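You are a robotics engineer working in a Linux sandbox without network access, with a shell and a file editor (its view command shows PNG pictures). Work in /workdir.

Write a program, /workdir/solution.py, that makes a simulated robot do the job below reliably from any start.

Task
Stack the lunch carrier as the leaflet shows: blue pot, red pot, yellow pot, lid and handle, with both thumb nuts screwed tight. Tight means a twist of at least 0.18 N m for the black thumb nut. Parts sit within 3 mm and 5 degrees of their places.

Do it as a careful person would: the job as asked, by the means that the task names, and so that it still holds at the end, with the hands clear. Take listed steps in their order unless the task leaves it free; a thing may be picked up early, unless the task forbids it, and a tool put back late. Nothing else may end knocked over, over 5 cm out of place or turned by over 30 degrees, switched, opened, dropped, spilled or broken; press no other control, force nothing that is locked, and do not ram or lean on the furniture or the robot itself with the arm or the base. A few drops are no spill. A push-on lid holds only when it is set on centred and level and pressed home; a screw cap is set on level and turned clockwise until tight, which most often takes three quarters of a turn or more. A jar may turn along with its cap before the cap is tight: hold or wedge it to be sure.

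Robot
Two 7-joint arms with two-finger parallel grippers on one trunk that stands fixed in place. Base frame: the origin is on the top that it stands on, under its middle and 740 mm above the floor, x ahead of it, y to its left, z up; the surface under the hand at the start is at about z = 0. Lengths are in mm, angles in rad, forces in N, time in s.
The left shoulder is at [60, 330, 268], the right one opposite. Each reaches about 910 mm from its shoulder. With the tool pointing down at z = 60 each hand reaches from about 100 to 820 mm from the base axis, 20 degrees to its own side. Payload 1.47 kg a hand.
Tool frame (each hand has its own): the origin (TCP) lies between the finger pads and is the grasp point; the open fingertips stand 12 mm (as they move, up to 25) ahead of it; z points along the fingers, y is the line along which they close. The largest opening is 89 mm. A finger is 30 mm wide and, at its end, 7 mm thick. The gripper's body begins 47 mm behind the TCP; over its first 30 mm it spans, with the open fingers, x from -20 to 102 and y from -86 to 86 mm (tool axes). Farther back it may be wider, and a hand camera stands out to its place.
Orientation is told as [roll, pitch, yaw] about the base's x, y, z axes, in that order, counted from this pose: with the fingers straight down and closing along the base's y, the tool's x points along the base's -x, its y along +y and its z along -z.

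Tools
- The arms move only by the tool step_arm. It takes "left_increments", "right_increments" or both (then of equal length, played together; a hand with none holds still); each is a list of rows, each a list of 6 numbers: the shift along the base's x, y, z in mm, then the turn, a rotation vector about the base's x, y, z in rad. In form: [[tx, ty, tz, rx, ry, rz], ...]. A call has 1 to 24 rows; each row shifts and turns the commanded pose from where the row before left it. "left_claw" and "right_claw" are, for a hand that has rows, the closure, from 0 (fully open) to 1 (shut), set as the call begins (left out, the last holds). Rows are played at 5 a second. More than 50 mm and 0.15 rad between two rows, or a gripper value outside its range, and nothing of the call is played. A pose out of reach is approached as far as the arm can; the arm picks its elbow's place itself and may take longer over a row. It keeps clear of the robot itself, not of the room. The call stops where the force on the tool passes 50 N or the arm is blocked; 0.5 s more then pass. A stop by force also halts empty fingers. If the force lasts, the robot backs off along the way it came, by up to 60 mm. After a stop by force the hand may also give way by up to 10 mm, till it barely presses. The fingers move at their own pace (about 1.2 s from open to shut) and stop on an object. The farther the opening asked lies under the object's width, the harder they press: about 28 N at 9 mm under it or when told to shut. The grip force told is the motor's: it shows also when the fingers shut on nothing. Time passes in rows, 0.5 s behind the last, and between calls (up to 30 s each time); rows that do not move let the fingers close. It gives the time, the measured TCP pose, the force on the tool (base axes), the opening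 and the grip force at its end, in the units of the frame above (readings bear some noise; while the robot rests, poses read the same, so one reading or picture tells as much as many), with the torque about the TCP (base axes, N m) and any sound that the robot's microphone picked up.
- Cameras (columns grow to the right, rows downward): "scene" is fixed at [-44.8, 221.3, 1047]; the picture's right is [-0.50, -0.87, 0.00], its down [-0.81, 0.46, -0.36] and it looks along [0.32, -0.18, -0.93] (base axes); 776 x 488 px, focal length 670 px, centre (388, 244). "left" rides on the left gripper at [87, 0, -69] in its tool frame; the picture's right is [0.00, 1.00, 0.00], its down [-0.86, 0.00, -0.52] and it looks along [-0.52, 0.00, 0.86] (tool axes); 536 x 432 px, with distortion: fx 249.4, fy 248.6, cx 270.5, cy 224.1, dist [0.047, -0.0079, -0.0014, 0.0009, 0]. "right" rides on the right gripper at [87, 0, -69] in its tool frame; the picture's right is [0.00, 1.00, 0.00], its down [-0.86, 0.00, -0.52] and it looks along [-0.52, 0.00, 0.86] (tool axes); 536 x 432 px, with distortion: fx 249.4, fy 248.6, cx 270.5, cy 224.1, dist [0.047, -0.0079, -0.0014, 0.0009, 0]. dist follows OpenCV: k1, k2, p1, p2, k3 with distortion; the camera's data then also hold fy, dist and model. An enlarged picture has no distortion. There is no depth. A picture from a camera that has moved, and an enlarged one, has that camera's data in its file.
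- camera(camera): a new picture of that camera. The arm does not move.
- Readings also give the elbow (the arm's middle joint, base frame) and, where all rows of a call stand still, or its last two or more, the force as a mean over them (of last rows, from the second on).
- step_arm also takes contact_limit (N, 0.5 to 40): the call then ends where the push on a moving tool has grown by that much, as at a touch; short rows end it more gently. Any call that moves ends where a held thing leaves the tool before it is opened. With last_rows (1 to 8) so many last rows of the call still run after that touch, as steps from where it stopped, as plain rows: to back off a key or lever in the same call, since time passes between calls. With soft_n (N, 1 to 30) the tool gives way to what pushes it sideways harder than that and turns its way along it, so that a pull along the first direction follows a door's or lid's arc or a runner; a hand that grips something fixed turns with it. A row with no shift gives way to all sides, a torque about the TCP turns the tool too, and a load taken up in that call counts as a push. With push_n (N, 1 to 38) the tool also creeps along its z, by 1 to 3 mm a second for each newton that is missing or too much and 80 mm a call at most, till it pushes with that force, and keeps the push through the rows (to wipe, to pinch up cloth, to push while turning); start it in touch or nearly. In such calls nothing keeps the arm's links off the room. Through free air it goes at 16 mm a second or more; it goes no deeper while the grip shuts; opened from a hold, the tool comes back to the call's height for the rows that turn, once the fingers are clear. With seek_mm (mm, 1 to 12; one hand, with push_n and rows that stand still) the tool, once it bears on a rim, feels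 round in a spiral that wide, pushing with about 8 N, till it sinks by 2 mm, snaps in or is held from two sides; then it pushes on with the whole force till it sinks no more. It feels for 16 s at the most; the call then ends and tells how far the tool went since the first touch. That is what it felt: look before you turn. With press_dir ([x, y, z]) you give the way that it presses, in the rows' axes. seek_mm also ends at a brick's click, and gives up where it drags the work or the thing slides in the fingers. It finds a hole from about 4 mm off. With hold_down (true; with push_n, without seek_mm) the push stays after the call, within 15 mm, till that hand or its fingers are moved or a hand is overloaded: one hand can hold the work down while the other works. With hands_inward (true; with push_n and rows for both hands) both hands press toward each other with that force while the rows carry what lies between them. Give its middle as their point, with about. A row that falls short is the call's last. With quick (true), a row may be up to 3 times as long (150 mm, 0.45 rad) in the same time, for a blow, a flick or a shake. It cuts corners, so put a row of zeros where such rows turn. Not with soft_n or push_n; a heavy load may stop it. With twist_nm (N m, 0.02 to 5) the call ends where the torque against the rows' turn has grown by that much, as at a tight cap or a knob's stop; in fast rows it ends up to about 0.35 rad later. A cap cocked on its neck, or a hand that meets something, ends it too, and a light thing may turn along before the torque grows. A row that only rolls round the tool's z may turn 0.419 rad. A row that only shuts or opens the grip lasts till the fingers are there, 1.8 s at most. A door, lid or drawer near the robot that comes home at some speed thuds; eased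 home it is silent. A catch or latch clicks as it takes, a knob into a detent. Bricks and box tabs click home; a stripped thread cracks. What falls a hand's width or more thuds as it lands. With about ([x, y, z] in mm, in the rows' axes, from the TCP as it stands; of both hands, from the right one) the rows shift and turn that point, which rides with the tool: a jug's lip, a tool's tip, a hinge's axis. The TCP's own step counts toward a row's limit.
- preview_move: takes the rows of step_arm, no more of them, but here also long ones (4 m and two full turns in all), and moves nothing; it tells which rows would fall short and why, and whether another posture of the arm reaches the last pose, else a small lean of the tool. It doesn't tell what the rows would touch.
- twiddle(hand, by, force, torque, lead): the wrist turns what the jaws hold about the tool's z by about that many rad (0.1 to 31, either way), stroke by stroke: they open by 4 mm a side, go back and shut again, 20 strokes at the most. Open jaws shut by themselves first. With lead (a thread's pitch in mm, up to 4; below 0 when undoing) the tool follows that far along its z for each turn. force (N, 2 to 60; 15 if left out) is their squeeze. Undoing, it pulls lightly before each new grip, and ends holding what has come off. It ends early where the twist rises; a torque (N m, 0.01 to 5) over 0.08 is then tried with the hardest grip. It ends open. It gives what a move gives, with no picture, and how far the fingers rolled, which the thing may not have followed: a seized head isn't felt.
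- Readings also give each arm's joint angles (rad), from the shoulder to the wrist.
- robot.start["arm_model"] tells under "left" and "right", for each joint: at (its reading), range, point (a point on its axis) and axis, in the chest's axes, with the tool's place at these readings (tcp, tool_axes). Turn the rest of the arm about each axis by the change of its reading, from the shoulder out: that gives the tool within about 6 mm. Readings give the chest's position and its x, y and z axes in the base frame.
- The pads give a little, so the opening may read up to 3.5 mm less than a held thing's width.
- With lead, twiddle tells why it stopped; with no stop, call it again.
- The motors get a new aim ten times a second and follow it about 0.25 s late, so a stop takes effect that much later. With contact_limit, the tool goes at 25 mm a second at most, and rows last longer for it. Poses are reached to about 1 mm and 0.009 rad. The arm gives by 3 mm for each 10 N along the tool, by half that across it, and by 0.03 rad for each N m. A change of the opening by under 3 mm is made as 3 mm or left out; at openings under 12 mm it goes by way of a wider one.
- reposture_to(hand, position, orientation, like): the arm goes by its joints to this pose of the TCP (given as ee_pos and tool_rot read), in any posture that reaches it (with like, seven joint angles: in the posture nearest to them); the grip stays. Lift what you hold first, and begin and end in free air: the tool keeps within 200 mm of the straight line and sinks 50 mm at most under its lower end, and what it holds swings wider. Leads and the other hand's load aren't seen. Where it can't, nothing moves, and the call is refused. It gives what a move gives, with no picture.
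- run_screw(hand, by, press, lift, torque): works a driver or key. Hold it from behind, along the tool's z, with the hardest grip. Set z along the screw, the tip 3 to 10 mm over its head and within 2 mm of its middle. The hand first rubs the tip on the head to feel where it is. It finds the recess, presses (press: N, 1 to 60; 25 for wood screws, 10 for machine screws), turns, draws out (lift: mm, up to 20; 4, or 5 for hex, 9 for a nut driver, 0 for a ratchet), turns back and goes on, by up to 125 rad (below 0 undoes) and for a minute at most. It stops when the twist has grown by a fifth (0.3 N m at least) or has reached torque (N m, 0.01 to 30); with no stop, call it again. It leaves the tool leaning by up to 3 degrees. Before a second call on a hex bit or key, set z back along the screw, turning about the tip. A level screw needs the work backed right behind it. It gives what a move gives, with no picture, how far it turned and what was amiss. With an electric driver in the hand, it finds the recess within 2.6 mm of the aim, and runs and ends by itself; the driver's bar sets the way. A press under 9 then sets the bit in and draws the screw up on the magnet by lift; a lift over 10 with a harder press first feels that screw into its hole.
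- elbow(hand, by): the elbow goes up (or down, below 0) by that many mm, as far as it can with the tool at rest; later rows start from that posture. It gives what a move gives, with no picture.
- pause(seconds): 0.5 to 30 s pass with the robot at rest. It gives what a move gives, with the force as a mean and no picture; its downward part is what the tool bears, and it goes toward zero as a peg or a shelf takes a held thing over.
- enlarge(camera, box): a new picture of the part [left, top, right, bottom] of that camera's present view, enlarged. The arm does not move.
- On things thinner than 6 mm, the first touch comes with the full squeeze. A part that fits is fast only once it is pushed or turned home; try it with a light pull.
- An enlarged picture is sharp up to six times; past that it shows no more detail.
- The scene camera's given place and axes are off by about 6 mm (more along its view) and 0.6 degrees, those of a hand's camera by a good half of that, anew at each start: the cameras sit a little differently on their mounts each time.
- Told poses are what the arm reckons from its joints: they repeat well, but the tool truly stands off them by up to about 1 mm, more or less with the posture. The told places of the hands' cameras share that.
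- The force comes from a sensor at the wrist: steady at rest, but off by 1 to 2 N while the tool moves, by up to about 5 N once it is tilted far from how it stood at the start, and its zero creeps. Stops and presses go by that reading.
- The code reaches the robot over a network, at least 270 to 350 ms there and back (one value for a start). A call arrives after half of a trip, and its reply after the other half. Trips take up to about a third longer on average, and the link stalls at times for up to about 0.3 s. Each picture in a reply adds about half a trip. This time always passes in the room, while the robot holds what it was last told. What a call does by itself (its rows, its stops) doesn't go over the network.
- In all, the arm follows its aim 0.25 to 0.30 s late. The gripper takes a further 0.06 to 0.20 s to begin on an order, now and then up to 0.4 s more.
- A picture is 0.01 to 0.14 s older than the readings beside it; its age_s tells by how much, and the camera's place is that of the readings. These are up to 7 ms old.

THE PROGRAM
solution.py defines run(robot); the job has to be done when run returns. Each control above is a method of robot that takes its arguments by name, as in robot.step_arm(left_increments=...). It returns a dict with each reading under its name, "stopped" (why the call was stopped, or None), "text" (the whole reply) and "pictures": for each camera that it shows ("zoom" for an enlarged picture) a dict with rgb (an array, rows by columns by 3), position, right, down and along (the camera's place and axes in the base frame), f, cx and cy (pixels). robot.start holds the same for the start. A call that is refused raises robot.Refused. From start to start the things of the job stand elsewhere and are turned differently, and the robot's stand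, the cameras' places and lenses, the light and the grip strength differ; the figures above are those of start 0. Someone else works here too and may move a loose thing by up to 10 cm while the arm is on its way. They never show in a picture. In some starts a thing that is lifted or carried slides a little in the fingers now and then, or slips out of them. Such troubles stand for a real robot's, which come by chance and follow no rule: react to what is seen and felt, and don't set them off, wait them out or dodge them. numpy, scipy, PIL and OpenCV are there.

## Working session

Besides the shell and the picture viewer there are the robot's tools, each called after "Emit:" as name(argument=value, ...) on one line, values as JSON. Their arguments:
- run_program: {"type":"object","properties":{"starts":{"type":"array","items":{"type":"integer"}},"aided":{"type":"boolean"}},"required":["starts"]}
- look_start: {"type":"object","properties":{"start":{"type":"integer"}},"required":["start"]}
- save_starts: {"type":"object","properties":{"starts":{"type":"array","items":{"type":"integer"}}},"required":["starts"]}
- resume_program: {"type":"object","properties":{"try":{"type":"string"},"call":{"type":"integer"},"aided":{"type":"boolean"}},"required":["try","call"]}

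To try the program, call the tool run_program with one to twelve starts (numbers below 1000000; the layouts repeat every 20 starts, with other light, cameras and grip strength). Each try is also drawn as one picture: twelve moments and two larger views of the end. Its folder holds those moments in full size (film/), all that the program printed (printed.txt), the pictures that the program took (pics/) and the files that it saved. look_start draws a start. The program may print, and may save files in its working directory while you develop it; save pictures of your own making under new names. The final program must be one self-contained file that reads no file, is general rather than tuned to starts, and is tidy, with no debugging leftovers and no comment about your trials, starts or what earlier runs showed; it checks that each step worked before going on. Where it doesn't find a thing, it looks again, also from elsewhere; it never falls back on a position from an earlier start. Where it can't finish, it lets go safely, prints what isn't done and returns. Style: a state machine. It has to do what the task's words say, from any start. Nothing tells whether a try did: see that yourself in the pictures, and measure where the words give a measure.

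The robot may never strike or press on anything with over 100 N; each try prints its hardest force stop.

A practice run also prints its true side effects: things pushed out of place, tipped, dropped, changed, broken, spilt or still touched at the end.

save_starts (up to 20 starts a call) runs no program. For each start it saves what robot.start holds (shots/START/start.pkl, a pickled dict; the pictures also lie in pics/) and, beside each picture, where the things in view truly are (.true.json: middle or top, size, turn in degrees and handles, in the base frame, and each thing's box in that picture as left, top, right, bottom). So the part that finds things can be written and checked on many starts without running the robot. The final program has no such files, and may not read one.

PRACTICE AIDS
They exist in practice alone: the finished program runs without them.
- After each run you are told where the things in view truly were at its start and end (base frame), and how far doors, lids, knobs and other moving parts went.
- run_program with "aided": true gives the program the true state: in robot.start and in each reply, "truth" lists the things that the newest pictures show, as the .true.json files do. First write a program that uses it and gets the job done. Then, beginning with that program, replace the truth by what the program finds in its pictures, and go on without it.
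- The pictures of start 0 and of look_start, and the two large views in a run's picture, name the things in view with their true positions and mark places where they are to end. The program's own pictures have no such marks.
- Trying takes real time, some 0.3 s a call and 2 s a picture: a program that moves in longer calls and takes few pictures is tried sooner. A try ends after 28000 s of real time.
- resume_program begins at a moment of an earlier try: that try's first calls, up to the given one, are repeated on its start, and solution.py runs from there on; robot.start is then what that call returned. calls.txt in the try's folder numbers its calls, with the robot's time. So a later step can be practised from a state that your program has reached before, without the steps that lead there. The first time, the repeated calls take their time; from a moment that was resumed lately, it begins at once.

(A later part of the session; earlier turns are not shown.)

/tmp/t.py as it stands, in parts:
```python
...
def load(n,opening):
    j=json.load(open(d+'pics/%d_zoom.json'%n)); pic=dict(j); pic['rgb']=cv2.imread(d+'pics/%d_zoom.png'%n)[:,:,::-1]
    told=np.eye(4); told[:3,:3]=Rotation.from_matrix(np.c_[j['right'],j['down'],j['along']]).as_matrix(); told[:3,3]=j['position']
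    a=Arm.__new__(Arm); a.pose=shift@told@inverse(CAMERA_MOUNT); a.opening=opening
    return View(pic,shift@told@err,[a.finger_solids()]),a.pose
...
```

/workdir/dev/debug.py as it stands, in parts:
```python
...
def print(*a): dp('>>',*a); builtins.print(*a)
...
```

```bash
cd /workdir && cat src/b_shapes.py src/c_vision.py dev/debug.py dev/build.sh dev/x_nut.py
```

```text
# ----------------------------------------------------------------------------------- shapes

ROD_X = 74.0
ROD_TOP = 176.6
POT_HEIGHT = 44.0
POT_WALL = 54.0
NUT_HEIGHT = 15.0
TRAY_FLOOR = 5.0
TRAY_HALF = np.array([150.0, 130.0])
SIDES = (1, -1)


def arc(x, z, radius, count, about=0.0, half=math.pi, near=False):
    """Edge samples of a level arc: rows of point, tangent and the way it must face."""
    angle = about + half * ((2 * np.arange(count) + 1) / count - 1)
    out = np.c_[np.cos(angle), np.sin(angle), np.zeros(count)]
    return np.c_[[x, 0, z] + radius * out, np.cross([0, 0, 1], out), out * near]


def line(start, end, count, facing=(0, 0, 0)):
    """Edge samples of a straight edge."""
    way = np.subtract(end, start)
    points = start + np.outer((np.arange(count) + 0.5) / count, way)
    return np.c_[points, np.tile(np.r_[way / length(way), facing], (count, 1))]


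def hidden(points, eye, solids):
    """Which points lie behind upright cylinders, given as x, y, radius, bottom, top."""
    ray = eye - points
    rise = np.where(abs(ray[:, 2]) < 1e-6, 1e-6, ray[:, 2])
    covered = np.zeros(len(points), bool)
    for x, y, radius, bottom, top in solids:
        enter, leave = np.clip(np.sort([(z - points[:, 2]) / rise for z in (bottom, top)], 0), 0, 1)
        off = points[:, :2] - (x, y)
        nearest = np.clip(-(off * ray[:, :2]).sum(1) / (ray[:, :2] ** 2 + 1e-9).sum(1), enter, leave)
        covered |= (leave > enter) & (length(off + nearest[:, None] * ray[:, :2], axis=1) < radius)
    return covered


class Shape:
    """Edge model of a thing, with the origin under its middle and x along its length.

    top: the edges that lie in about one level plane; the thing is first sought by them.
    edges: its other sharp edges. posts: cylinders (x, radius, bottom, top, samples) that
    show an outline. solids: cylinders that hide what lies behind them. bores: holes
    (x, radius, bottom, top) whose lower edge shows through them.
    """

    def __init__(self, top, edges=(), posts=(), solids=(), turns=1, bores=()):
        self.top = np.vstack(top)
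        self.edges = np.vstack([*top, *edges])
        self.posts, self.solids, self.turns, self.bores = list(posts), list(solids), turns, bores
        self.reach = length(self.edges[:, :2], axis=1).max()
        self.centre = np.array([0, 0, (self.edges[:, 2].min() + self.edges[:, 2].max()) / 2])

    def standing(self, off, height=3.0):
        """The spread of the pose of this thing on a level surface, if its edges are so far off."""
        return np.array([off, off, height, 0.002, 0.002, off / self.reach])

    def held(self):
        """The spread of the pose of this thing in the fingers, where it may slide."""
        return np.array([3, 3, 4, 0.07, 0.07, 3 / self.reach])

    def raised(self, z):
        """The same shape, standing so much higher."""
        lift = np.r_[0, 0, z, np.zeros(6)]
        return Shape([self.top + lift], [self.edges[len(self.top):] + lift],
                     [(x, radius, bottom + z, top + z, count) for x, radius, bottom, top, count in self.posts],
                     [(x, y, radius, bottom + z, top + z) for x, y, radius, bottom, top in self.solids], self.turns)

    def seen_from(self, eye):
        """Points and tangents of the edges that show from a place in the thing's frame."""
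        edges = [self.edges]
        for x, radius, bottom, top, count in self.posts:
            bearing = math.atan2(eye[1], eye[0] - x)
            aside = math.acos(radius / max(radius, math.hypot(eye[0] - x, eye[1])))
            for angle in (bearing + aside, bearing - aside):
                foot = [x + radius * math.cos(angle), radius * math.sin(angle)]
                edges.append(line(foot + [bottom], foot + [top], count))
        edges = np.vstack(edges)
        points, facing = edges[:, :3], edges[:, 6:]
        sight = (eye - points) / length(eye - points, axis=1, keepdims=True)
        edges = edges[(~facing.any(1) | ((facing * sight).sum(1) > 0.15)) & ~hidden(points, eye, self.solids)]
        for x, radius, bottom, top in self.bores:
            lower = arc(x, bottom, radius, 36)
            exits = lower[:, :2] + (eye[:2] - lower[:, :2]) * (top - bottom) / (eye[2] - bottom)
            edges = np.vstack([edges, lower[length(exits - (x, 0), axis=1) < radius - 0.8]])
        return edges[:, :3], edges[:, 3:6]


def eyelet(side, radius, hole, bottom, top):
    """Upper edges and lower edge of a ring that goes over a rod."""
    x, outward = side * ROD_X, math.acos(side)
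    return ([arc(x, top, radius, 26, outward, 2.15), arc(x, top, hole, 20)],
            [arc(x, bottom, radius, 14, outward, 2.15, near=True)])


def pot_shape():
    top = [arc(0, POT_HEIGHT, 55.45, 70), arc(0, POT_HEIGHT, 52.3, 70)]
    edges, solids = [arc(0, 4.5, 56, 50, near=True)], [(0, 0, 55.0, 4.5, 43)]
    for side in SIDES:
        upper, lower = eyelet(side, 11.0, 4.0, 32.5, 39.5)
        top += upper + [line([side * 57, y, 39.5], [side * 65, y, 39.5], 4) for y in (8, -8)]
        edges += lower
        solids += [(side * ROD_X, 0, 10.4, 33, 39), (side * 61, 0, 7.6, 33, 39)]
    return Shape(top, edges, [(0, 56, 6, 41, 6)], solids, turns=36)


def lid_shape():
    return Shape([arc(0, 8.1, 56, 110)], [arc(0, 30.8, 12.8, 36), arc(0, 17.5, 12.8, 24, near=True)],
                 [(0, 12.8, 19, 29, 4)], [(0, 0, 12.2, 10, 30), (0, 0, 55.4, 5, 7.6)])


def handle_shape():
    top, edges, solids = [], [], []
    for side in SIDES:
        upper, lower = eyelet(side, 11.4, 4.2, 30.3, 36.1)
        top += upper + [line([side * 38, y, 36], [side * 64, y, 36], 12) for y in (9.7, -9.7)]
        edges += lower + [arc(side * ROD_X, 0, 7.8, 14, near=True)]
        edges += [line([-30, side * 9.7, 36], [30, side * 9.7, 36], 10),
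                  line([-62, side * 9.7, 30.1], [62, side * 9.7, 30.1], 20, (0, side, 0))]
        edges += [line([side * x, -6, 71.2], [side * x, 6, 71.2], 7) for x in (32.3, 34.6)]
        for y in (6.85, -6.85):
            edges += [line([side * 34.8, y, 39], [side * 34.8, y, 70], 14, (side, 0, 0)),
                      line([side * 32.4, y, 71.2], [side * 34.5, y, 71.2], 6)]
        solids += [(side * ROD_X, 0, 10.8, 31, 35.4), (side * ROD_X, 0, 7.2, 0, 31)]
        solids += [(side * 33.3, y, 1.2, 36, 70.5) for y in np.linspace(-5.4, 5.4, 7)]
    solids += [(x, 0, 8.5, 55, 70) for x in range(-24, 25, 6)]
    solids += [(x, 0, 9.0, 31, 35) for x in range(-63, 64, 7)]
    return Shape(top, edges, [(side * ROD_X, 7.8, 1, 29, 7) for side in SIDES], solids, turns=60,
                 bores=[(side * ROD_X, 4.4, 0, 36.1) for side in SIDES])


def nut_shape():
    def lobes(z, count, near=False):
        out, along, facing = np.split(arc(0, 0, 1, count, near=near), 3, axis=1)
        phase = 10 * np.arctan2(out[:, 1:2], out[:, :1])
        radius = 13.45 + 0.45 * np.cos(phase)
        way = radius * along - 4.5 * np.sin(phase) * out
        return np.c_[radius * out + [0, 0, z], way / length(way, axis=1, keepdims=True), facing]

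    return Shape([lobes(14.8, 80), arc(0, NUT_HEIGHT, 3.26, 20)], [lobes(3.6, 60, near=True)],
                 solids=[(0, 0, 12.4, 3.6, 14.5)], turns=20)


def frame_shape():
    top, edges, posts = [], [], []
    for side in SIDES:
        top += [arc(0, 5.8, 60, 40, side * math.pi / 2, 1.35),
                line([side * 83.7, -10, 5.8], [side * 83.7, 10, 5.8], 7)]
        top += [line([side * 60, y, 5.8], [side * 83, y, 5.8], 8) for y in (11.4, -11.4)]
        edges += [arc(side * ROD_X, ROD_TOP, 2.0, 10)]
        posts += [(side * ROD_X, 2.9, 20, 153, 36), (side * ROD_X, 2.9, 157, 174.5, 12)]
    return Shape(top, edges, posts, [(side * ROD_X, 0, 2.6, 0, 175) for side in SIDES], turns=36)


def tray_shape():
    x, y = TRAY_HALF
    top = [line([18 - x, side * y, 12], [x - 18, side * y, 12], 40) for side in SIDES]
    top += [line([side * x, 18 - y, 12], [side * x, y - 18, 12], 36) for side in SIDES]
    corners = [arc(0, 0, 18, 5, math.atan2(sy, sx), math.pi / 4)[:, :2] + (sx * (x - 18), sy * (y - 18))
               for sx, sy in product(SIDES, SIDES)]
    rim = np.vstack([np.vstack(top)[:, :2], *corners]) * (1 - 3 / TRAY_HALF)
    return Shape(top, solids=[(*point, 3.5, 0, 17) for point in rim], turns=90)


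POT, LID, HANDLE, NUT = pot_shape(), lid_shape(), handle_shape(), nut_shape()
FRAME, TRAY = frame_shape(), tray_shape()


# ----------------------------------------------------------------------------------- vision

EDGE_BINS = 12
Fit = namedtuple("Fit", "pose score shown")


class EdgeMap:
    """Thin edges of a picture, sorted by their direction, for matching a model against."""

    def __init__(self, image):
        gx, gy = (cv2.Sobel(image, cv2.CV_32F, dx, 1 - dx, scale=0.25) for dx in (1, 0))
        xx, yy, xy = (gx * gx).sum(2), (gy * gy).sum(2), (gx * gy).sum(2)
        angle = 0.5 * np.arctan2(2 * xy, xx - yy)
        size = np.sqrt(0.5 * (xx + yy + np.hypot(xx - yy, 2 * xy)))
        rows, columns = np.indices(size.shape, np.float32)
        strength = edge_strength(size, image.mean(2))
        for side in SIDES:
            strength *= size >= cv2.remap(size, columns + side * np.cos(angle), rows + side * np.sin(angle),
                                          cv2.INTER_LINEAR)
        bins = np.arange(EDGE_BINS, dtype=np.float32)[:, None, None] * math.pi / EDGE_BINS
        self.thin = strength * np.exp(4 * (np.cos(2 * (angle - bins)) - 1))
        self.widened = {}

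    def within(self, pixels):
        """The edges widened by so many pixels; clutter, with edges of all directions, counts less."""
        pixels = 1.4 ** round(math.log(max(pixels, 1.0), 1.4))
        if pixels not in self.widened:
            wide = np.minimum(1, [cv2.GaussianBlur(m, (0, 0), pixels) * 2.5 * pixels for m in self.thin])
            self.widened[pixels] = wide - 0.7 * wide.mean(0)
        return self.widened[pixels]


def edge_strength(gradient, brightness):
    contrast = (gradient / (brightness + 30)) ** 2
    return contrast / (contrast + 0.045 ** 2)


def direction_bins(tangents):
    normal = np.arctan2(tangents[..., 0], -tangents[..., 1])
    return np.round(normal * EDGE_BINS / math.pi).astype(int) % EDGE_BINS


def sample(image, pixels):
    pixels = pixels.astype(np.float32)
    return cv2.remap(image, pixels[..., 0], pixels[..., 1], cv2.INTER_LINEAR, borderMode=cv2.BORDER_REPLICATE)


class View:
    """A picture free of distortion, its camera's pose, and the solids that block the sight."""

    def __init__(self, picture, camera, blockers=()):
        self.rgb = cv2.GaussianBlur(picture["rgb"].astype(np.float32), (0, 0), 0.9)
        self.image = 2 * self.rgb - self.rgb.mean(2, keepdims=True)
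        self.camera, self.blockers = camera, list(blockers)
        self.focal = picture["f"]
        self.centre = np.array([picture["cx"], picture["cy"]]) - 0.5
        self.limit = np.array(self.image.shape[1::-1]) - 1
        self.edges = EdgeMap(self.image)

    def pixels(self, local):
        """Where points in the camera's frame show."""
        return self.focal * local[..., :2] / np.maximum(local[..., 2:], 1.0) + self.centre

    def shows(self, points, blockers=()):
        """Which points of the base frame lie in the picture and in clear sight."""
        pixels = self.pixels(apply(inverse(self.camera), points))
        clear = ((pixels > 3) & (pixels < self.limit - 3)).all(1)
        for pose, solids in [*self.blockers, *blockers]:
            back = inverse(pose)
            clear &= ~hidden(apply(back, points), apply(back, self.camera[:3, 3]), solids)
        return clear

    def colours(self, points):
        return sample(self.rgb, self.pixels(apply(inverse(self.camera), points))[None])[0]

    def outline(self, shape, pose, blockers, camera=None):
        """The shape's edges in sight: points in its frame and the camera's, tangents in the picture."""
        to_camera = inverse(self.camera if camera is None else camera) @ pose
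        points, tangents = shape.seen_from(inverse(to_camera)[:3, 3])
        clear = self.shows(apply(pose, points), blockers)
        local, way = apply(to_camera, points[clear]), tangents[clear] @ to_camera[:3, :3].T
        flat = way[:, :2] - local[:, :2] / local[:, 2:] * way[:, 2:]
        return points[clear], local, flat / (length(flat, axis=1, keepdims=True) + 1e-9)

    def agreement(self, shape, pose, trials, tolerance, blockers=()):
        """For each trial change of the pose, how well each edge sample lies on a picture's edge."""
        points, local, tangents = self.outline(shape, pose, blockers)
        if not len(points):
            return np.zeros((len(trials), 0))
        to_camera = inverse(self.camera) @ pose
        axes = (to_camera[:3, :3] @ Rotation.from_rotvec(trials[:, 3:]).as_matrix()).astype(np.float32)
        places = apply(to_camera, shape.centre + trials[:, :3]).astype(np.float32)
        moved = (points - shape.centre).astype(np.float32) @ axes.transpose(0, 2, 1) + places[:, None]
        pixels = np.clip(self.pixels(moved) + 0.5, 0, self.limit).astype(int)
        edges = self.edges.within(tolerance * self.focal / np.median(local[:, 2]))
        return edges[direction_bins(tangents), pixels[..., 1], pixels[..., 0]]

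    def edge_offsets(self, local, tangents, reach):
        """How many pixels across each sample the nearest good edge lies, and a weight for it."""
        normals = np.c_[-tangents[:, 1], tangents[:, 0]]
        steps = np.arange(-int(3 * reach) - 3, int(3 * reach) + 4)
        across = self.pixels(local)[:, None] + steps[:, None] * normals[:, None]
        profile = sum(sample(self.image, across + along * tangents[:, None]) for along in (-1.5, 0, 1.5)) / 3
        slope = length(profile[:, 2:] - profile[:, :-2], axis=2)
        before, here, after = slope[:, :-2], slope[:, 1:-1], slope[:, 2:]
        peaks = edge_strength(here / 2, profile[:, 2:-2].mean(2)) * ((here >= before) & (here > after))
        offsets = steps[2:-2] + np.clip(0.5 * (before - after) / np.minimum(before - 2 * here + after, -1e-6), -1, 1)
        weights = peaks * np.exp(-0.5 * (offsets / reach) ** 2)
        best = np.arange(len(local)), weights.argmax(1)
        return normals, offsets[best], weights[best] / reach ** 2


def nudged(shape, pose, change):
    """The pose changed by a shift and a turn about the shape's centre, in its own axes."""
    return pose @ rigid(*shape.centre) @ rigid(*change) @ rigid(*-shape.centre)


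def assess(shape, views, pose, blockers=(), tolerance=0.5):
    found = np.hstack([view.agreement(shape, pose, np.zeros((1, 6)), tolerance, blockers) for view in views])
    return Fit(pose, found.mean() if found.size else 0.0, found.size)


def search(shape, views, pose, spread, blockers, random):
    """Random search, from coarse to fine; each round draws as the best of the last lay."""
    travel = max(spread[:3].max(), spread[3:].max() * shape.reach)
    scale, mix = 1.0, np.diag(spread)
    while scale * travel > 0.25:
        trials = np.vstack([np.zeros(6), random.normal(size=(1500, 6)) @ mix])
        tolerance = max(0.3, 0.25 * scale * travel)
        found = sum(view.agreement(shape, pose, trials, tolerance, blockers).sum(1) for view in views)
        best = trials[np.argsort(-found)[:50]]
        pose = nudged(shape, pose, best[0])
        scale *= 0.7
        mix = np.linalg.cholesky(np.cov(best.T) + np.diag(0.15 * scale * spread) ** 2).T
    return pose


def refine(shape, views, pose, prior, spread, blockers=(), mount_spread=None, first_cameras=None):
    """Least squares on the edges, held to a prior pose by the spread.

    With mount_spread, an error of the camera's mount, common to all views, is fitted too.
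    Gives the pose and that error.
    """
    wobble = [0.2] * 3 + [0.0005] * 3
    spreads = np.r_[spread, np.full(6, 1e-6) if mount_spread is None else mount_spread, wobble * len(views)]
    state = np.zeros((2 + len(views), 6))
    centred = rigid(*shape.centre)
    state[0] = numbers(inverse(prior @ centred) @ pose @ centred)
    for index, camera in enumerate(first_cameras or ()):
        state[2 + index] = numbers(inverse(views[index].camera) @ camera)
    for reach in (0.9, 0.7, 0.55, 0.45, 0.35, 0.3, 0.25, 0.25):
        pose = nudged(shape, prior, state[0])
        normal, pull = np.diag(spreads ** -2.0), -state.ravel() * spreads ** -2.0
        for index, view in enumerate(views):
            camera = view.camera @ rigid(*(state[1] + state[2 + index]))
            points, local, tangents = view.outline(shape, pose, blockers, camera)
            if not len(points):
                continue
            pixels = max(1.0, reach * view.focal / np.median(local[:, 2]))
            normals, offsets, weights = view.edge_offsets(local, tangents, pixels)
            gain = np.c_[normals, -(normals * local[:, :2]).sum(1) / local[:, 2]] * view.focal / local[:, 2:]
            own = gain @ camera[:3, :3].T @ pose[:3, :3]
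            slopes = np.zeros((len(points), *state.shape))
            slopes[:, 0] = np.c_[own, np.cross(points - shape.centre, own)]
            slopes[:, 1] = slopes[:, 2 + index] = -np.c_[gain, np.cross(local, gain)]
            slopes = slopes.reshape(len(points), -1)
            normal += slopes.T @ (slopes * weights[:, None])
            pull += slopes.T @ (weights * offsets)
        state += np.linalg.solve(normal, pull).reshape(state.shape)
    return nudged(shape, prior, state[0]), state[1]


def measure(shape, views, guess, spread, blockers=(), tries=4):
    """Fit a shape to pictures, from a guess that is off by about the spread."""
    fits = []
    for seed in range(tries):
        pose = search(shape, views, guess, spread, blockers, np.random.default_rng(seed))
        pose, _ = refine(shape, views, pose, guess, spread, blockers)
        fits.append(assess(shape, views, pose, blockers))
    return max(fits, key=lambda fit: fit.score * math.sqrt(fit.shown))


def candidates(shape, view, foot, count):
    """The likeliest poses of a shape that stands at this height anywhere in the picture."""
    cell, half = 1.5, 240
    level = foot + np.median(shape.top[:, 2])
    eye, along = view.camera[:3, 3], view.camera[:3, 2]
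    corner = (eye + along * (level - eye[2]) / along[2])[:2] - cell * half
    rows, columns = np.indices((2 * half, 2 * half))
    ground = np.dstack([corner[0] + cell * columns, corner[1] + cell * rows, np.full(rows.shape, level)])
    pixels = view.pixels(apply(inverse(view.camera), ground))
    inside = ((pixels > 2) & (pixels < view.limit - 2)).all(2)
    margin = int(shape.reach / cell) + 2
    edges = EdgeMap(sample(view.image, pixels)).within(1.4) * inside
    edges = np.pad(edges, ((0, 0), (margin, margin), (margin, margin)))
    best, best_yaw = np.full((half, half), -1.0), np.zeros((half, half))
    for yaw in np.arange(shape.turns) * math.pi / shape.turns:
        turn = rigid(rz=yaw)
        cells = np.round(apply(turn, shape.top[:, :3])[:, :2] / cell).astype(int) + margin
        votes = sum(edges[direction, v:v + 2 * half:2, u:u + 2 * half:2]
                    for (u, v), direction in zip(cells, direction_bins(apply(turn, shape.top[:, 3:6]))))
        best_yaw[votes > best] = yaw
        best = np.maximum(best, votes)
    poses = []
    for _ in range(count):
        row, column = np.unravel_index(best.argmax(), best.shape)
        poses.append(rigid(*ground[2 * row, 2 * column, :2], foot, rz=best_yaw[row, column]))
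        best[max(0, row - 6):row + 7, max(0, column - 6):column + 7] = -1
    return poses


def calibrate(shape, views, guess):
    """Fit a standing shape and the error of the camera's mount to views from several sides."""
    spread = np.array([5.0, 5.0, 5.0, 0.008, 0.008, 0.03])
    singles = [measure(shape, [view], guess, spread).pose for view in views]
    cameras = [guess @ inverse(single) @ view.camera for single, view in zip(singles, views)]
    pose, error = refine(shape, views, guess, guess, shape.standing(10, 5), (), [3.0] * 3 + [0.007] * 3, cameras)
    return pose, rigid(*error)




# ---- dev only
import pickle, os, builtins
def dp(*a): open('dbg.txt','a').write(' '.join(map(str,a))+'\n')
def print(*a): dp('>>',*a); builtins.print(*a)
np.set_printoptions(precision=1, suppress=True, linewidth=200)
TRUTH, LAST, DBG = {}, {}, dict(n=0, draw=True, verbose=1, keep=('HANDLE','NUT'))
def _tr(name):
    key={'lid':'lid','handle':'handle','nut':'nut','frame':'frame'}.get(name,name.split()[0])
    return [t for t in TRUTH.get('now',[]) if key in t['name']]
def _ts(name): return ' '.join('%s/%d/t%s'%([int(c) for c in t['centre']],t['yaw'],t['tilt']) for t in _tr(name)).replace(', ',',')
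def _ps(p): return '-' if p is None else '%s/%.1f/t%.1f'%(p[:3,3],math.degrees(yaw_of(p)),math.degrees(tilt_of(p)))
_vi=View.__init__
def _vinit(self,picture,camera,blockers=()): _vi(self,picture,camera,blockers); self.pic=picture
View.__init__=_vinit
_measure=measure
def measure(shape,views,guess,spread,blockers=(),tries=4):
    fit=_measure(shape,views,guess,spread,blockers,tries)
    if tries>1:
        nm=[k for k in ('POT','LID','HANDLE','NUT','FRAME') if globals()[k] is shape]; nm=nm[0] if nm else 'carrier'
        DBG['n']+=1
        if DBG['verbose']>0: dp('   m%d %s %s sc %.2f n %d'%(DBG['n'],nm,_ps(fit.pose),fit.score,fit.shown),[round(float(assess(shape,[v],fit.pose,blockers).score),2) for v in views] if len(views)>1 else '',_ts(nm.lower()) if nm in('HANDLE','LID','NUT') and TRUTH else '')
        if nm in DBG.get('keep',()): pickle.dump(dict(views=[dict(pic=v.pic,cam=v.camera,block=v.blockers) for v in views],guess=guess,spread=spread,blockers=blockers,fit=tuple(fit),truth=TRUTH.get('now'),r={k:v for k,v in LAST.get('arm',{}).items() if k not in('pictures','truth')}),open('m%03d_%s.pkl'%(DBG['n'],nm),'wb'))
        if DBG['draw']:
            ims=[]
            for v in views:
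                im=np.clip(v.rgb,0,255).astype(np.uint8)[:,:,::-1].copy()
                for u,w in v.pixels(v.outline(shape,fit.pose,blockers)[1]): cv2.circle(im,(int(u*16),int(w*16)),14,(0,255,0),-1,cv2.LINE_AA,4)
                ims.append(im)
            cv2.imwrite('m%03d_%s.jpg'%(DBG['n'],nm),np.hstack(ims))
    return fit
def _wrap(robot):
    for meth in ('step_arm','enlarge','twiddle','pause','reposture_to'):
        def mk(f,meth):
            def g(**k):
                r=f(**k)
                if r.get('truth'): TRUTH['now']=r['truth']
                LAST['r']=r
                if meth!='enlarge':
                    h=k.get('hand') or ('left' if 'left_increments' in k else 'right')
                    open('log.txt','a').write('%.1f %s %s n%d %s | %s %s F%s T%s op%.1f q7 %.2f %s\n'%(r['t'],meth,h[0],len(k.get(h+'_increments',())),{a:(round(b,2) if isinstance(b,float) else b) for a,b in k.items() if 'incr' not in a},r[h+'_ee_pos'],r[h+'_tool_rot'],r[h+'_force'],r[h+'_ft_torque'],r[h+'_opening'],r[h+'_joint angles'][6],r['stopped'] or ''))
                    extra=set(r)-LAST.setdefault('keys',set(r))
                    if extra-{'strokes','fingers rolled','right_mean force','left_mean force'}: dp('   extra',{e:r[e] for e in extra if e not in('truth','pictures')})
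                    open('text.txt','a').write(r['text']+'\n\n')
                if 't' in r: LAST['t']=r['t']; LAST['arm']=r
                if meth!='enlarge' and (r['stopped'] or meth=='twiddle'):
                    h=k.get('hand') or ('left' if 'left_increments' in k else 'right')
                    dp('   !',meth,str(r['stopped'])[:60],r[h+'_ee_pos'],r[h+'_force'],r[h+'_opening'])
                return r
            return g
        setattr(robot,meth,mk(getattr(robot,meth),meth))
_STATES=[k for k in ('search','calibrate','approach','pick','aim','thread','lower','release','screw','start_nut','tighten','inspect','put_down','seek_carrier','recover','finish','give_up','revisit') if hasattr(Job,k)]
def _mk(name,f):
    def g(self,*a):
        if DBG['verbose']>=0: dp('%.0fs %s %s'%(LAST.get('t',0),name,PARTS[min(len(self.stacked),7)].name))
        keep=dict(stacked=len(self.stacked),seen=self.seen,frame=self.frame,place=self.place,held=self.held,grasp=self.grasp,seat=self.seat,hand=self.arm.name,arms={n:(m.mount_error,m.camera_shift,m.calibrated) for n,m in self.arms.items()})
        keep['grasp']=self.grasp and tuple(self.grasp); pickle.dump(keep,open('state_%04d_%s.pkl'%(LAST.get('t',0),name),'wb'))
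        try: return f(self,*a)
        finally:
            if DBG['verbose']>0 and TRUTH and name in('aim','approach','inspect'): dp('   true frame',_ts('frame'),'part',_ts(PARTS[min(len(self.stacked),7)].name))
    g.__name__=name
    return g
for k in _STATES: setattr(Job,k,_mk(k,getattr(Job,k)))
_mh=Job.measure_hold
def _mh2(self,*a):
    old=self.held; r=_mh(self,*a); d=increment(old,self.held)
    if DBG['verbose']>0 or length(d[:3])>1.5: dp('   slid',d*[1,1,1,57.3,57.3,57.3],'held',self.held[:3,3],'open',self.arm.opening)
    return r
Job.measure_hold=_mh2
def resumed(robot,folder,t):
    import glob
    start=pickle.load(open('/workdir/runs/%s/start.pkl'%folder,'rb')); now=robot.start
    robot.start={**start,**{k:v for k,v in now.items() if k.startswith(('left_','right_'))}}
    _wrap(robot); job=Job(robot); restore(job,sorted(glob.glob('/workdir/runs/%s/state_%04d_*.pkl'%(folder,t)))[0]); return job
def restore(job,path):
    k=pickle.load(open(path,'rb')); job.stacked=PARTS[:k['stacked']]; job.arm=job.arms[k['hand']]
    for n in('seen','frame','place','held','grasp','seat'): setattr(job,n,k.get(n))
    job.grasp=job.grasp and Grasp(*job.grasp)
    for n,(a,b,c) in k['arms'].items(): m=job.arms[n]; m.mount_error,m.camera_shift,m.calibrated=a,b,c
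_run=run
def run(robot):
    pickle.dump(robot.start,open('start.pkl','wb')); _wrap(robot); _run(robot)
#!/bin/bash
# build.sh [extra files...]  -> solution.py ; no args = clean
cd /workdir; cat src/[a-z]_*.py > dev/lib.py; cat dev/lib.py "$@" > solution.py; python -m py_compile solution.py
def run(robot):
    DBG['verbose']=0
    self=resumed(robot,'014_start20',348); arm=self.arm; R=robot
    self.seat=self.part.seat
    def show(tag):
        v=self.look_at(NUT,self.frame@at_height(self.seat,168),12); print(tag,LAST['t'],arm.pose[:3,3],'yaw %.0f tilt %.1f'%(math.degrees(yaw_of(arm.pose@FINGERS_DOWN)),math.degrees(tilt_of(arm.pose))),'q7 %.2f'%arm.wrist,arm.force,arm.opening,_ts('nut')[-22:],_ts('frame')); return v
    def tail(r): print('    ',r['text'].split('chest axes')[1].split('\n',1)[-1].replace('\n',' | ')[:300])
    r=arm.take(R.step_arm(right_increments=[[0]*6]*3,push_n=5,seek_mm=3)); tail(r); show('seek')
    arm.move(rigid(z=-12)@arm.aim,step=1,contact_limit=3); show('down')
    arm.grip(38); v=show('open')
    f=measure(NUT,[v],self.frame@at_height(self.seat,168),np.array([.7,.7,4,.01,.01,.2])); print(f.score,f.pose[:3,3])
    yaw=yaw_of(arm.pose@FINGERS_DOWN); z=f.pose[2,3]
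    for i in range(6):
        arm.move(tool_pose((*f.pose[:2,3],z+29),yaw),step=3)
        r=arm.take(R.twiddle(hand=arm.name,by=12.56,force=15,torque=0.25,lead=1.0)); tail(r); print('     T',r['right_ft_torque']); v=show('tw')
        f=measure(NUT,[v],at_height(f.pose,z-1),np.array([.7,.7,2,.01,.01,.2])); print(f.score,f.pose[:3,3]); z=f.pose[2,3]
        if r['fingers rolled']<12.4: break
```

```bash
cd /workdir && tail -30 runs/017_start20/log.txt | cut -c1-260; grep -n "fall\|short\|stopped\|meet" runs/017_start20/text.txt | tail -12 | cut -c1-400; tail -25 runs/017_start20/dbg.txt | cut -c1-200
```

```text
376.4 step_arm r n5 {} | [288.4, -124.3, 66.8] [0.0, -0.007, -1.969] F[-0.1, 0.3, -0.4] T[-0.04, -0.03, 0.02] op27.2 q7 -0.51 
379.4 step_arm r n5 {} | [287.9, -125.4, 248.6] [0.0, -0.007, -1.969] F[0.2, 0.5, -0.2] T[-0.07, 0.0, 0.02] op27.2 q7 -0.54 
382.9 step_arm r n11 {} | [452.4, 188.6, 295.2] [0.004, -0.049, -2.471] F[0.1, 0.2, -0.4] T[-0.03, 0.0, 0.03] op25.8 q7 0.31 
384.2 step_arm r n1 {} | [452.5, 188.5, 295.7] [0.004, -0.049, -2.471] F[0.0, 0.1, -0.4] T[-0.01, -0.02, 0.02] op25.8 q7 0.31 
386.7 step_arm r n3 {} | [455.2, 188.7, 297.8] [-0.005, -0.038, -2.463] F[-0.2, 0.4, -0.5] T[-0.05, -0.04, 0.02] op25.8 q7 0.29 
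388.5 step_arm r n5 {} | [454.9, 188.3, 298.0] [-0.005, -0.038, -2.463] F[0.1, 0.2, -0.3] T[-0.02, 0.0, 0.02] op25.8 q7 0.29 
389.5 step_arm r n1 {} | [454.9, 188.5, 298.0] [-0.005, -0.038, -2.463] F[0.0, 0.2, -0.4] T[-0.03, -0.02, 0.03] op25.8 q7 0.29 
392.2 step_arm r n3 {} | [454.7, 188.7, 297.2] [-0.005, -0.038, -2.463] F[-0.1, 0.3, -0.4] T[-0.05, -0.03, 0.03] op25.8 q7 0.29 
394.1 step_arm r n5 {} | [450.2, 193.7, 297.8] [-0.007, -0.038, -2.469] F[0.2, 0.2, -0.1] T[-0.02, 0.04, 0.02] op25.8 q7 0.30 
395.2 step_arm r n1 {} | [450.2, 193.6, 297.6] [-0.005, -0.038, -2.469] F[-0.1, 0.3, -0.2] T[-0.04, -0.03, 0.03] op25.8 q7 0.30 
397.6 step_arm r n3 {} | [454.2, 188.5, 296.9] [-0.005, -0.042, -2.469] F[-0.1, 0.3, -0.4] T[-0.04, -0.02, 0.03] op25.8 q7 0.28 
399.4 step_arm r n5 {} | [445.6, 196.6, 296.2] [-0.005, -0.042, -2.469] F[0.2, 0.5, -0.4] T[-0.07, 0.03, 0.03] op25.8 q7 0.29 
400.5 step_arm r n1 {} | [445.4, 196.6, 296.2] [-0.005, -0.042, -2.469] F[0.1, 0.2, -0.4] T[-0.04, 0.01, 0.02] op25.8 q7 0.29 
403.2 step_arm r n3 {} | [454.5, 188.4, 296.3] [-0.003, -0.044, -2.461] F[0.1, 0.1, -0.2] T[-0.01, -0.01, 0.03] op25.8 q7 0.26 
405.0 step_arm r n5 {} | [446.0, 196.6, 297.2] [-0.005, -0.037, -2.463] F[-0.1, 0.3, -0.3] T[-0.03, -0.03, 0.02] op25.8 q7 0.27 
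406.0 step_arm r n1 {} | [445.9, 196.6, 297.0] [-0.005, -0.037, -2.461] F[0.1, 0.3, -0.4] T[-0.05, 0.0, 0.02] op25.8 q7 0.27 
408.5 step_arm r n3 {} | [454.3, 188.7, 296.4] [-0.005, -0.04, -2.461] F[-0.3, 0.4, -0.4] T[-0.06, -0.05, 0.03] op25.8 q7 0.25 
410.6 step_arm r n5 {} | [445.8, 197.0, 296.4] [-0.005, -0.039, -2.464] F[0.1, 0.3, -0.5] T[-0.04, 0.0, 0.03] op25.8 q7 0.27 
411.6 step_arm r n1 {} | [445.7, 196.8, 296.6] [-0.005, -0.039, -2.464] F[0.1, 0.2, -0.4] T[-0.03, -0.01, 0.03] op25.8 q7 0.27 
414.2 step_arm r n3 {} | [454.5, 188.3, 296.9] [-0.006, -0.04, -2.466] F[-0.2, 0.1, -0.4] T[-0.01, -0.04, 0.03] op25.8 q7 0.25 
416.1 step_arm r n5 {} | [445.8, 196.2, 296.6] [-0.005, -0.042, -2.466] F[0.0, 0.1, -0.3] T[-0.01, -0.02, 0.03] op25.8 q7 0.27 
417.1 step_arm r n1 {} | [445.8, 196.3, 296.5] [-0.005, -0.042, -2.466] F[-0.1, 0.3, -0.4] T[-0.04, -0.03, 0.03] op25.8 q7 0.27 
419.7 step_arm r n3 {} | [454.8, 188.7, 298.2] [-0.005, -0.039, -2.466] F[-0.2, 0.2, -0.2] T[-0.02, -0.03, 0.03] op25.8 q7 0.25 
421.5 step_arm r n5 {} | [445.8, 196.8, 297.3] [-0.005, -0.039, -2.466] F[0.1, 0.2, -0.4] T[-0.02, 0.0, 0.03] op25.8 q7 0.27 
425.6 step_arm r n15 {} | [289.6, -126.2, 51.3] [-0.007, -0.038, -2.171] F[-0.1, 0.3, -0.3] T[-0.05, -0.04, 0.03] op25.8 q7 -0.23 
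429.4 step_arm r n22 {'contact_limit': 2.5} | [289.9, -125.5, 32.1] [-0.007, -0.038, -2.171] F[-0.1, 0.0, 0.2] T[-0.01, -0.02, 0.03] op25.8 q7 -0.23 stopped in row 15 (right hand): the force on the tool changed by as much as was asked; the commanded pose now l
430.8 step_arm r n1 {'right_claw': 0.54} | [290.0, -125.5, 32.0] [-0.007, -0.038, -2.171] F[0.0, 0.1, -0.2] T[-0.01, -0.01, 0.03] op40.1 q7 -0.23 
432.5 step_arm r n4 {} | [290.7, -125.4, 56.6] [-0.005, -0.038, -2.171] F[0.0, 0.3, -0.3] T[-0.04, -0.01, 0.02] op40.1 q7 -0.23 
434.4 step_arm r n5 {} | [295.6, -119.6, 249.4] [-0.005, -0.037, -2.171] F[-0.1, 0.2, -0.3] T[-0.03, -0.03, 0.03] op40.1 q7 -0.23 
437.7 step_arm r n12 {} | [300.6, -480.6, 339.6] [0.003, -0.002, -1.498] F[-0.3, 0.3, 0.1] T[-0.03, -0.06, 0.02] op40.1 q7 -1.47 
952:stopped in row 10 (right hand): the force on the tool changed by as much as was asked; the commanded pose now lies on the row's line, as far along as the tool got
1356:stopped in row 9 (left hand): the force on the tool changed by as much as was asked; the commanded pose now lies on the row's line, as far along as the tool got
1760:stopped in row 11 (right hand): the force on the tool changed by as much as was asked; the commanded pose now lies on the row's line, as far along as the tool got
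2227:stopped in row 11 (right hand): the force on the tool changed by as much as was asked; the commanded pose now lies on the row's line, as far along as the tool got
2546:right hand out of reach, approached as far as the arm can: row 2 (row 2: the arm is stretched; short by 37.0 mm and 0.0 rad)
2612:right hand out of reach, approached as far as the arm can: row 2 (row 2: the arm is stretched; short by 30.0 mm and 0.0 rad)
2678:right hand out of reach, approached as far as the arm can: row 2 (row 2: the arm is stretched; short by 25.0 mm and 0.0 rad)
2744:right hand out of reach, approached as far as the arm can: row 2 (row 2: the arm is stretched; short by 25.0 mm and 0.0 rad)
2810:right hand out of reach, approached as far as the arm can: row 2 (row 2: the arm is stretched; short by 25.0 mm and 0.0 rad)
2876:right hand out of reach, approached as far as the arm can: row 2 (row 2: the arm is stretched; short by 25.0 mm and 0.0 rad)
2942:right hand out of reach, approached as far as the arm can: row 2 (row 2: the arm is stretched; short by 25.0 mm and 0.0 rad)
2988:stopped in row 15 (right hand): the force on the tool changed by as much as was asked; the commanded pose now lies on the row's line, as far along as the tool got
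405s recover nut
   m57 NUT [445.5 196.8 271.5]/-9.3/t0.2 sc 0.65 n 106  [185,-162,8]/-170/t0 [445,196,278]/63/t2
   slid [ 0.1 -0.2 -0.   0.  -0.1  0. ] held [ 0.8 -0.3 25.5] open 25.8
406s aim nut
   extra {'right hand out of reach, approached as far as the arm can': 'row 2 (row 2: the arm is stretched; short by 25.0 mm and 0.0 rad)'}
   true frame [362,185,88]/-141/t0 part [185,-162,8]/-170/t0 [445,197,277]/62/t2
>> nut: the hand did not get where it was to go
411s recover nut
   m58 NUT [445.5 196.7 270.9]/-9.6/t0.2 sc 0.65 n 109  [185,-162,8]/-170/t0 [445,196,278]/62/t2
   slid [-0.   0.3  0.3  0.1  0.   0.1] held [ 0.8  0.1 25.7] open 25.8
412s aim nut
   extra {'right hand out of reach, approached as far as the arm can': 'row 2 (row 2: the arm is stretched; short by 25.0 mm and 0.0 rad)'}
   true frame [362,185,88]/-141/t0 part [185,-162,8]/-170/t0 [445,196,278]/62/t2
>> nut: the hand did not get where it was to go
416s recover nut
   m59 NUT [445.5 196.3 270.7]/-9.7/t0.1 sc 0.65 n 108  [185,-162,8]/-170/t0 [445,196,278]/62/t2
   slid [ 0.1 -0.2  0.  -0.1  0.  -0. ] held [ 0.8 -0.1 25.8] open 25.8
417s aim nut
   extra {'right hand out of reach, approached as far as the arm can': 'row 2 (row 2: the arm is stretched; short by 25.0 mm and 0.0 rad)'}
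   true frame [362,185,88]/-141/t0 part [185,-162,8]/-170/t0 [445,197,278]/62/t2
>> nut: the hand did not get where it was to go
422s give_up nut
>> Not done: nut, nut, nut
   extra {'stopped in row 15 (right hand)': "the force on the tool changed by as much as was asked; the commanded pose now lies on the row's line, as far along as the tool got"}
   ! step_arm stopped in row 15 (right hand): the force on the tool change [289.9, -125.5, 32.1] [-0.1, 0.0, 0.2] 25.8
```

```bash
cd /workdir && head -40 runs/017_start29/log.txt | cut -c1-200; python - <<'E'
import pickle,numpy as np
s=pickle.load(open('runs/017_start29/start.pkl','rb'))
np.set_printoptions(precision=3,suppress=True,linewidth=200)
for h in ('left','right'):
    m=s['arm_model'][h]
    for k,v in m.items(): print(h,k,np.array(v).tolist())
print([k for k in s])
print(s['text'][:1500])
E
```

```text
3.3 step_arm r n13 {} | [300.1, -480.1, 339.4] [0.003, -0.002, -1.503] F[0.3, 0.6, 0.3] T[-0.08, 0.05, -0.01] op88.9 q7 -1.63 
5.3 step_arm l n5 {'left_claw': 0.0} | [401.7, 149.7, 323.8] [0.0, 0.349, -0.002] F[-0.2, -0.1, -0.2] T[0.01, -0.01, -0.03] op88.9 q7 -2.74 
13.0 step_arm l n6 {} | [423.7, 376.7, 193.3] [-0.002, 0.4, 0.562] F[-0.3, 0.3, -0.1] T[-0.06, -0.02, 0.01] op88.9 q7 -2.84 
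17.3 step_arm l n10 {} | [382.3, 346.4, 145.6] [0.0, -0.098, 1.765] F[-0.1, -0.2, 0.1] T[0.02, -0.01, -0.01] op88.9 q7 -1.23 
20.9 step_arm l n10 {} | [330.6, 360.2, 133.0] [-0.003, 0.403, 2.964] F[0.2, -0.2, -0.1] T[0.03, 0.01, 0.03] op88.9 q7 -0.65 
24.4 step_arm l n10 {} | [388.4, 366.9, 201.0] [-0.002, -0.004, -2.019] F[-0.1, 0.0, 0.0] T[0.0, -0.02, 0.0] op88.9 q7 0.69 
31.9 step_arm l n12 {'left_claw': 0.73} | [317.7, 356.7, 106.1] [-0.007, -0.001, -1.705] F[0.1, 0.0, 0.0] T[0.0, 0.02, 0.0] op24.0 q7 0.87 
34.1 step_arm l n1 {} | [317.6, 356.1, 83.8] [0.0, 0.002, -1.705] F[-0.2, -0.1, 0.2] T[0.0, -0.02, -0.01] op24.0 q7 0.86 
37.0 step_arm l n10 {'contact_limit': 3} | [317.5, 356.3, 55.2] [0.0, 0.002, -1.705] F[0.1, 0.2, 0.1] T[-0.04, 0.02, -0.01] op24.0 q7 0.86 
38.7 step_arm l n1 {'left_claw': 1.0} | [318.0, 356.2, 55.5] [0.001, 0.003, -1.705] F[0.6, 0.2, 0.6] T[-0.04, 0.01, -0.02] op6.8 q7 0.86 
40.7 step_arm l n5 {} | [317.2, 356.2, 90.7] [-0.002, 0.003, -1.705] F[0.2, 0.2, -2.3] T[0.0, 0.15, -0.01] op6.8 q7 0.87 
43.6 step_arm l n4 {} | [317.2, 356.0, 251.1] [-0.004, 0.002, -1.705] F[-0.2, 0.0, -2.2] T[0.01, 0.1, -0.02] op6.8 q7 0.89 
47.7 step_arm l n16 {} | [345.2, 157.2, 330.1] [0.086, -0.007, 0.004] F[-0.1, -0.1, -2.3] T[-0.12, -0.01, -0.01] op6.8 q7 2.71 
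51.7 step_arm l n6 {} | [339.6, 65.4, 244.6] [0.078, 0.0, 0.009] F[0.0, 0.1, -2.2] T[-0.15, 0.0, -0.01] op6.8 q7 2.73 
53.4 step_arm l n4 {} | [339.5, 65.2, 270.4] [0.078, 0.0, 0.011] F[-0.2, -0.2, -2.2] T[-0.11, -0.03, -0.01] op6.8 q7 2.71 
56.6 step_arm l n5 {} | [336.6, 154.5, 331.8] [0.086, 0.004, 0.01] F[-0.1, 0.1, -2.2] T[-0.14, -0.01, -0.02] op6.8 q7 2.36 
60.0 step_arm l n6 {} | [339.0, 63.2, 244.4] [0.086, 0.004, 0.008] F[-0.3, 0.0, -2.5] T[-0.13, -0.04, -0.02] op6.8 q7 2.73 
61.7 step_arm l n4 {} | [338.7, 63.2, 270.3] [0.086, 0.004, 0.008] F[-0.3, -0.1, -2.4] T[-0.12, -0.04, -0.02] op6.8 q7 2.72 
65.1 step_arm l n6 {} | [337.5, 154.6, 331.5] [0.08, 0.003, 0.009] F[-0.1, 0.0, -2.5] T[-0.13, -0.02, -0.02] op6.8 q7 2.37 
68.5 step_arm l n6 {} | [339.0, 64.8, 244.2] [0.08, 0.003, 0.009] F[-0.2, 0.2, -2.5] T[-0.14, -0.04, -0.02] op6.8 q7 2.73 
70.2 step_arm l n4 {} | [338.8, 64.9, 270.8] [0.08, 0.003, 0.009] F[0.0, 0.1, -2.4] T[-0.15, 0.0, -0.02] op6.8 q7 2.72 
73.3 step_arm l n5 {} | [336.7, 154.7, 332.1] [0.079, 0.003, 0.017] F[-0.1, 0.0, -2.3] T[-0.14, -0.02, -0.01] op6.8 q7 2.38 
76.7 step_arm l n6 {} | [338.8, 63.4, 244.3] [0.082, 0.007, 0.018] F[-0.3, 0.0, -2.3] T[-0.14, -0.04, -0.02] op6.8 q7 2.74 
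78.4 step_arm l n4 {} | [338.8, 63.9, 269.6] [0.082, 0.007, 0.018] F[-0.1, 0.2, -2.4] T[-0.15, -0.01, -0.02] op6.8 q7 2.73 
81.8 step_arm l n6 {} | [337.3, 154.7, 330.3] [0.08, 0.007, 0.009] F[-0.2, 0.0, -2.4] T[-0.14, -0.02, -0.02] op6.8 q7 2.37 
85.1 step_arm l n6 {} | [338.5, 65.7, 245.2] [0.08, 0.005, 0.007] F[-0.1, 0.3, -2.2] T[-0.18, -0.02, -0.01] op6.8 q7 2.72 
86.8 step_arm l n4 {} | [339.1, 66.0, 269.9] [0.08, 0.005, 0.007] F[-0.2, 0.0, -2.4] T[-0.12, -0.04, -0.02] op6.8 q7 2.71 
89.9 step_arm l n5 {} | [338.1, 154.9, 330.7] [0.082, 0.004, 0.016] F[-0.1, 0.0, -2.1] T[-0.13, -0.03, -0.01] op6.8 q7 2.38 
93.3 step_arm l n6 {} | [339.8, 64.4, 244.0] [0.082, 0.004, 0.014] F[-0.2, 0.0, -2.3] T[-0.14, -0.02, -0.01] op6.8 q7 2.74 
95.0 step_arm l n4 {} | [339.8, 64.7, 270.5] [0.082, 0.004, 0.014] F[-0.2, 0.1, -2.4] T[-0.15, -0.02, -0.01] op6.8 q7 2.72 
98.1 step_arm l n5 {} | [337.7, 154.7, 331.8] [0.084, 0.007, 0.007] F[-0.1, 0.0, -2.2] T[-0.13, -0.03, -0.02] op6.8 q7 2.35 
101.6 step_arm l n6 {} | [338.5, 64.2, 245.0] [0.085, 0.0, 0.007] F[-0.1, 0.1, -2.2] T[-0.15, -0.01, -0.01] op6.8 q7 2.73 
103.3 step_arm l n4 {} | [338.8, 64.7, 269.9] [0.085, 0.0, 0.007] F[0.0, 0.0, -2.2] T[-0.14, 0.01, -0.02] op6.8 q7 2.72 
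106.5 step_arm l n5 {} | [337.6, 154.7, 331.7] [0.084, 0.005, 0.014] F[0.0, -0.2, -2.3] T[-0.11, -0.01, -0.02] op6.8 q7 2.38 
109.9 step_arm l n6 {} | [338.9, 64.0, 243.4] [0.082, 0.005, 0.014] F[-0.3, 0.2, -2.2] T[-0.16, -0.04, -0.02] op6.8 q7 2.74 
114.8 step_arm l n20 {} | [316.4, 356.3, 119.3] [0.079, 0.016, -1.714] F[0.0, 0.0, -2.2] T[0.01, 0.13, 0.0] op6.8 q7 0.39 
121.2 step_arm l n24 {'contact_limit': 2.5} | [316.8, 356.5, 83.4] [0.078, 0.007, -1.712] F[0.1, -0.1, -2.1] T[0.03, 0.11, -0.01] op6.8 q7 0.72 
126.1 step_arm l n24 {'contact_limit': 2.5} | [316.8, 356.2, 55.9] [0.083, 0.002, -1.714] F[-0.5, -0.2, -2.3] T[0.05, 0.07, 0.0] op6.8 q7 0.81 stopped in row 20 (left hand): the force on the tool chan
127.6 step_arm l n1 {'left_claw': 0.77} | [316.9, 356.2, 55.9] [0.083, 0.002, -1.714] F[-0.2, 0.0, 0.0] T[-0.01, -0.02, -0.01] op21.1 q7 0.81 
129.4 step_arm l n4 {} | [315.2, 356.7, 80.5] [0.086, 0.002, -1.714] F[-0.4, 0.1, 0.1] T[-0.02, -0.05, -0.02] op21.1 q7 0.83 
left at [0.7861, -0.30543, -0.14626, 2.16211, -0.04555, 1.28282, -2.48256]
left range [[-3.05433, 3.05433], [-2.02458, 2.05949], [-3.05433, 3.05433], [-0.05236, 3.15905], [-3.05433, 3.05433], [-1.65806, 3.10669], [-3.05433, 3.05433]]
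left point [[60.0, 330.0, 0.0], [60.0, 330.0, 0.0], [-2.3, 392.3, 279.5], [38.2, 362.7, 295.1], [317.2, 150.8, 271.8], [317.2, 150.8, 271.8], [377.2, 104.3, 174.8]]
left axis [[0.0, 0.0, -1.0], [0.7076, 0.7066, 0.0], [0.2125, -0.2128, -0.9537], [0.6018, 0.7974, -0.0438], [-0.7576, 0.5874, 0.2847], [0.6128, 0.7903, -0.0001], [0.0006, -0.0003, 1.0]]
left slides [False, False, False, False, False, False, False]
left tcp [377.1, 104.3, 25.0]
left tool_axes [[-1.0, 0.0005, 0.0006], [0.0005, 1.0, 0.0003], [-0.0006, 0.0003, -1.0]]
right at [1.24355, -0.67038, -1.06675, 2.19109, -0.59044, 1.35787, -2.71451]
right range [[-3.05433, 3.05433], [-2.02458, 2.05949], [-3.05433, 3.05433], [-0.05236, 3.15905], [-3.05433, 3.05433], [-1.65806, 3.10669], [-3.05433, 3.05433]]
right point [[60.0, -330.0, 0.0], [60.0, -330.0, 0.0], [1.5, -502.4, 229.6], [51.4, -498.3, 245.4], [386.4, -393.4, 235.9], [386.4, -393.4, 235.9], [455.6, -361.9, 138.9]]
right axis [[0.0, 0.0, 1.0], [-0.9469, 0.3214, 0.0], [-0.1997, -0.5883, 0.7836], [-0.2369, 0.805, 0.544], [0.8897, 0.4046, -0.2113], [-0.414, 0.9103, -0.0002], [0.0001, -0.0002, -1.0]]
right slides [False, False, False, False, False, False, False]
right tcp [455.6, -362.0, -10.9]
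right tool_axes [[-1.0, 0.0002, -0.0001], [0.0002, 1.0, -0.0002], [0.0001, -0.0002, -1.0]]
['stopped', 'text', 't', 'left_ee_pos', 'left_tool_rot', 'left_force', 'left_ft_torque', 'left_opening', 'left_grip_force', 'left_joint angles', 'left_elbow', 'right_ee_pos', 'right_tool_rot', 'right_force', 'right_ft_torque', 'right_opening', 'right_grip_force', 'right_joint angles', 'right_elbow', 'chest position', 'chest axes', 'head pan, tilt', 'truth', 'pictures', 'arm_model']
t: 0.0
left_ee_pos: [376.9, 104.3, 292.9]
left_tool_rot: [0.0, 0.0, 0.0]
left_force: [0.0, 0.0, 0.0]
left_ft_torque: [0.0, 0.0, 0.0]
left_opening: 88.9
left_grip_force: 0.0
left_joint angles: [0.785, -0.305, -0.147, 2.162, -0.045, 1.283, -2.482]
left_elbow: [37.9, 363.1, 562.9]
right_ee_pos: [455.6, -362.2, 257.2]
right_tool_rot: [0.0, 0.0, 0.0]
right_force: [0.0, 0.0, 0.0]
right_ft_torque: [0.0, 0.0, 0.0]
right_opening: 88.9
right_grip_force: 0.1
right_joint angles: [1.244, -0.67, -1.066, 2.19, -0.59, 1.358, -2.714]
right_elbow: [50.9, -498.1, 512.9]
chest position: [-0.1, 0.0, 267.8]
chest axes: [[1.0, -0.0002, 0.0], [0.0002, 1.0, 0.0], [0.0, 0.0, 1.0]]
head pan, tilt: [0.293, 1.117]
```

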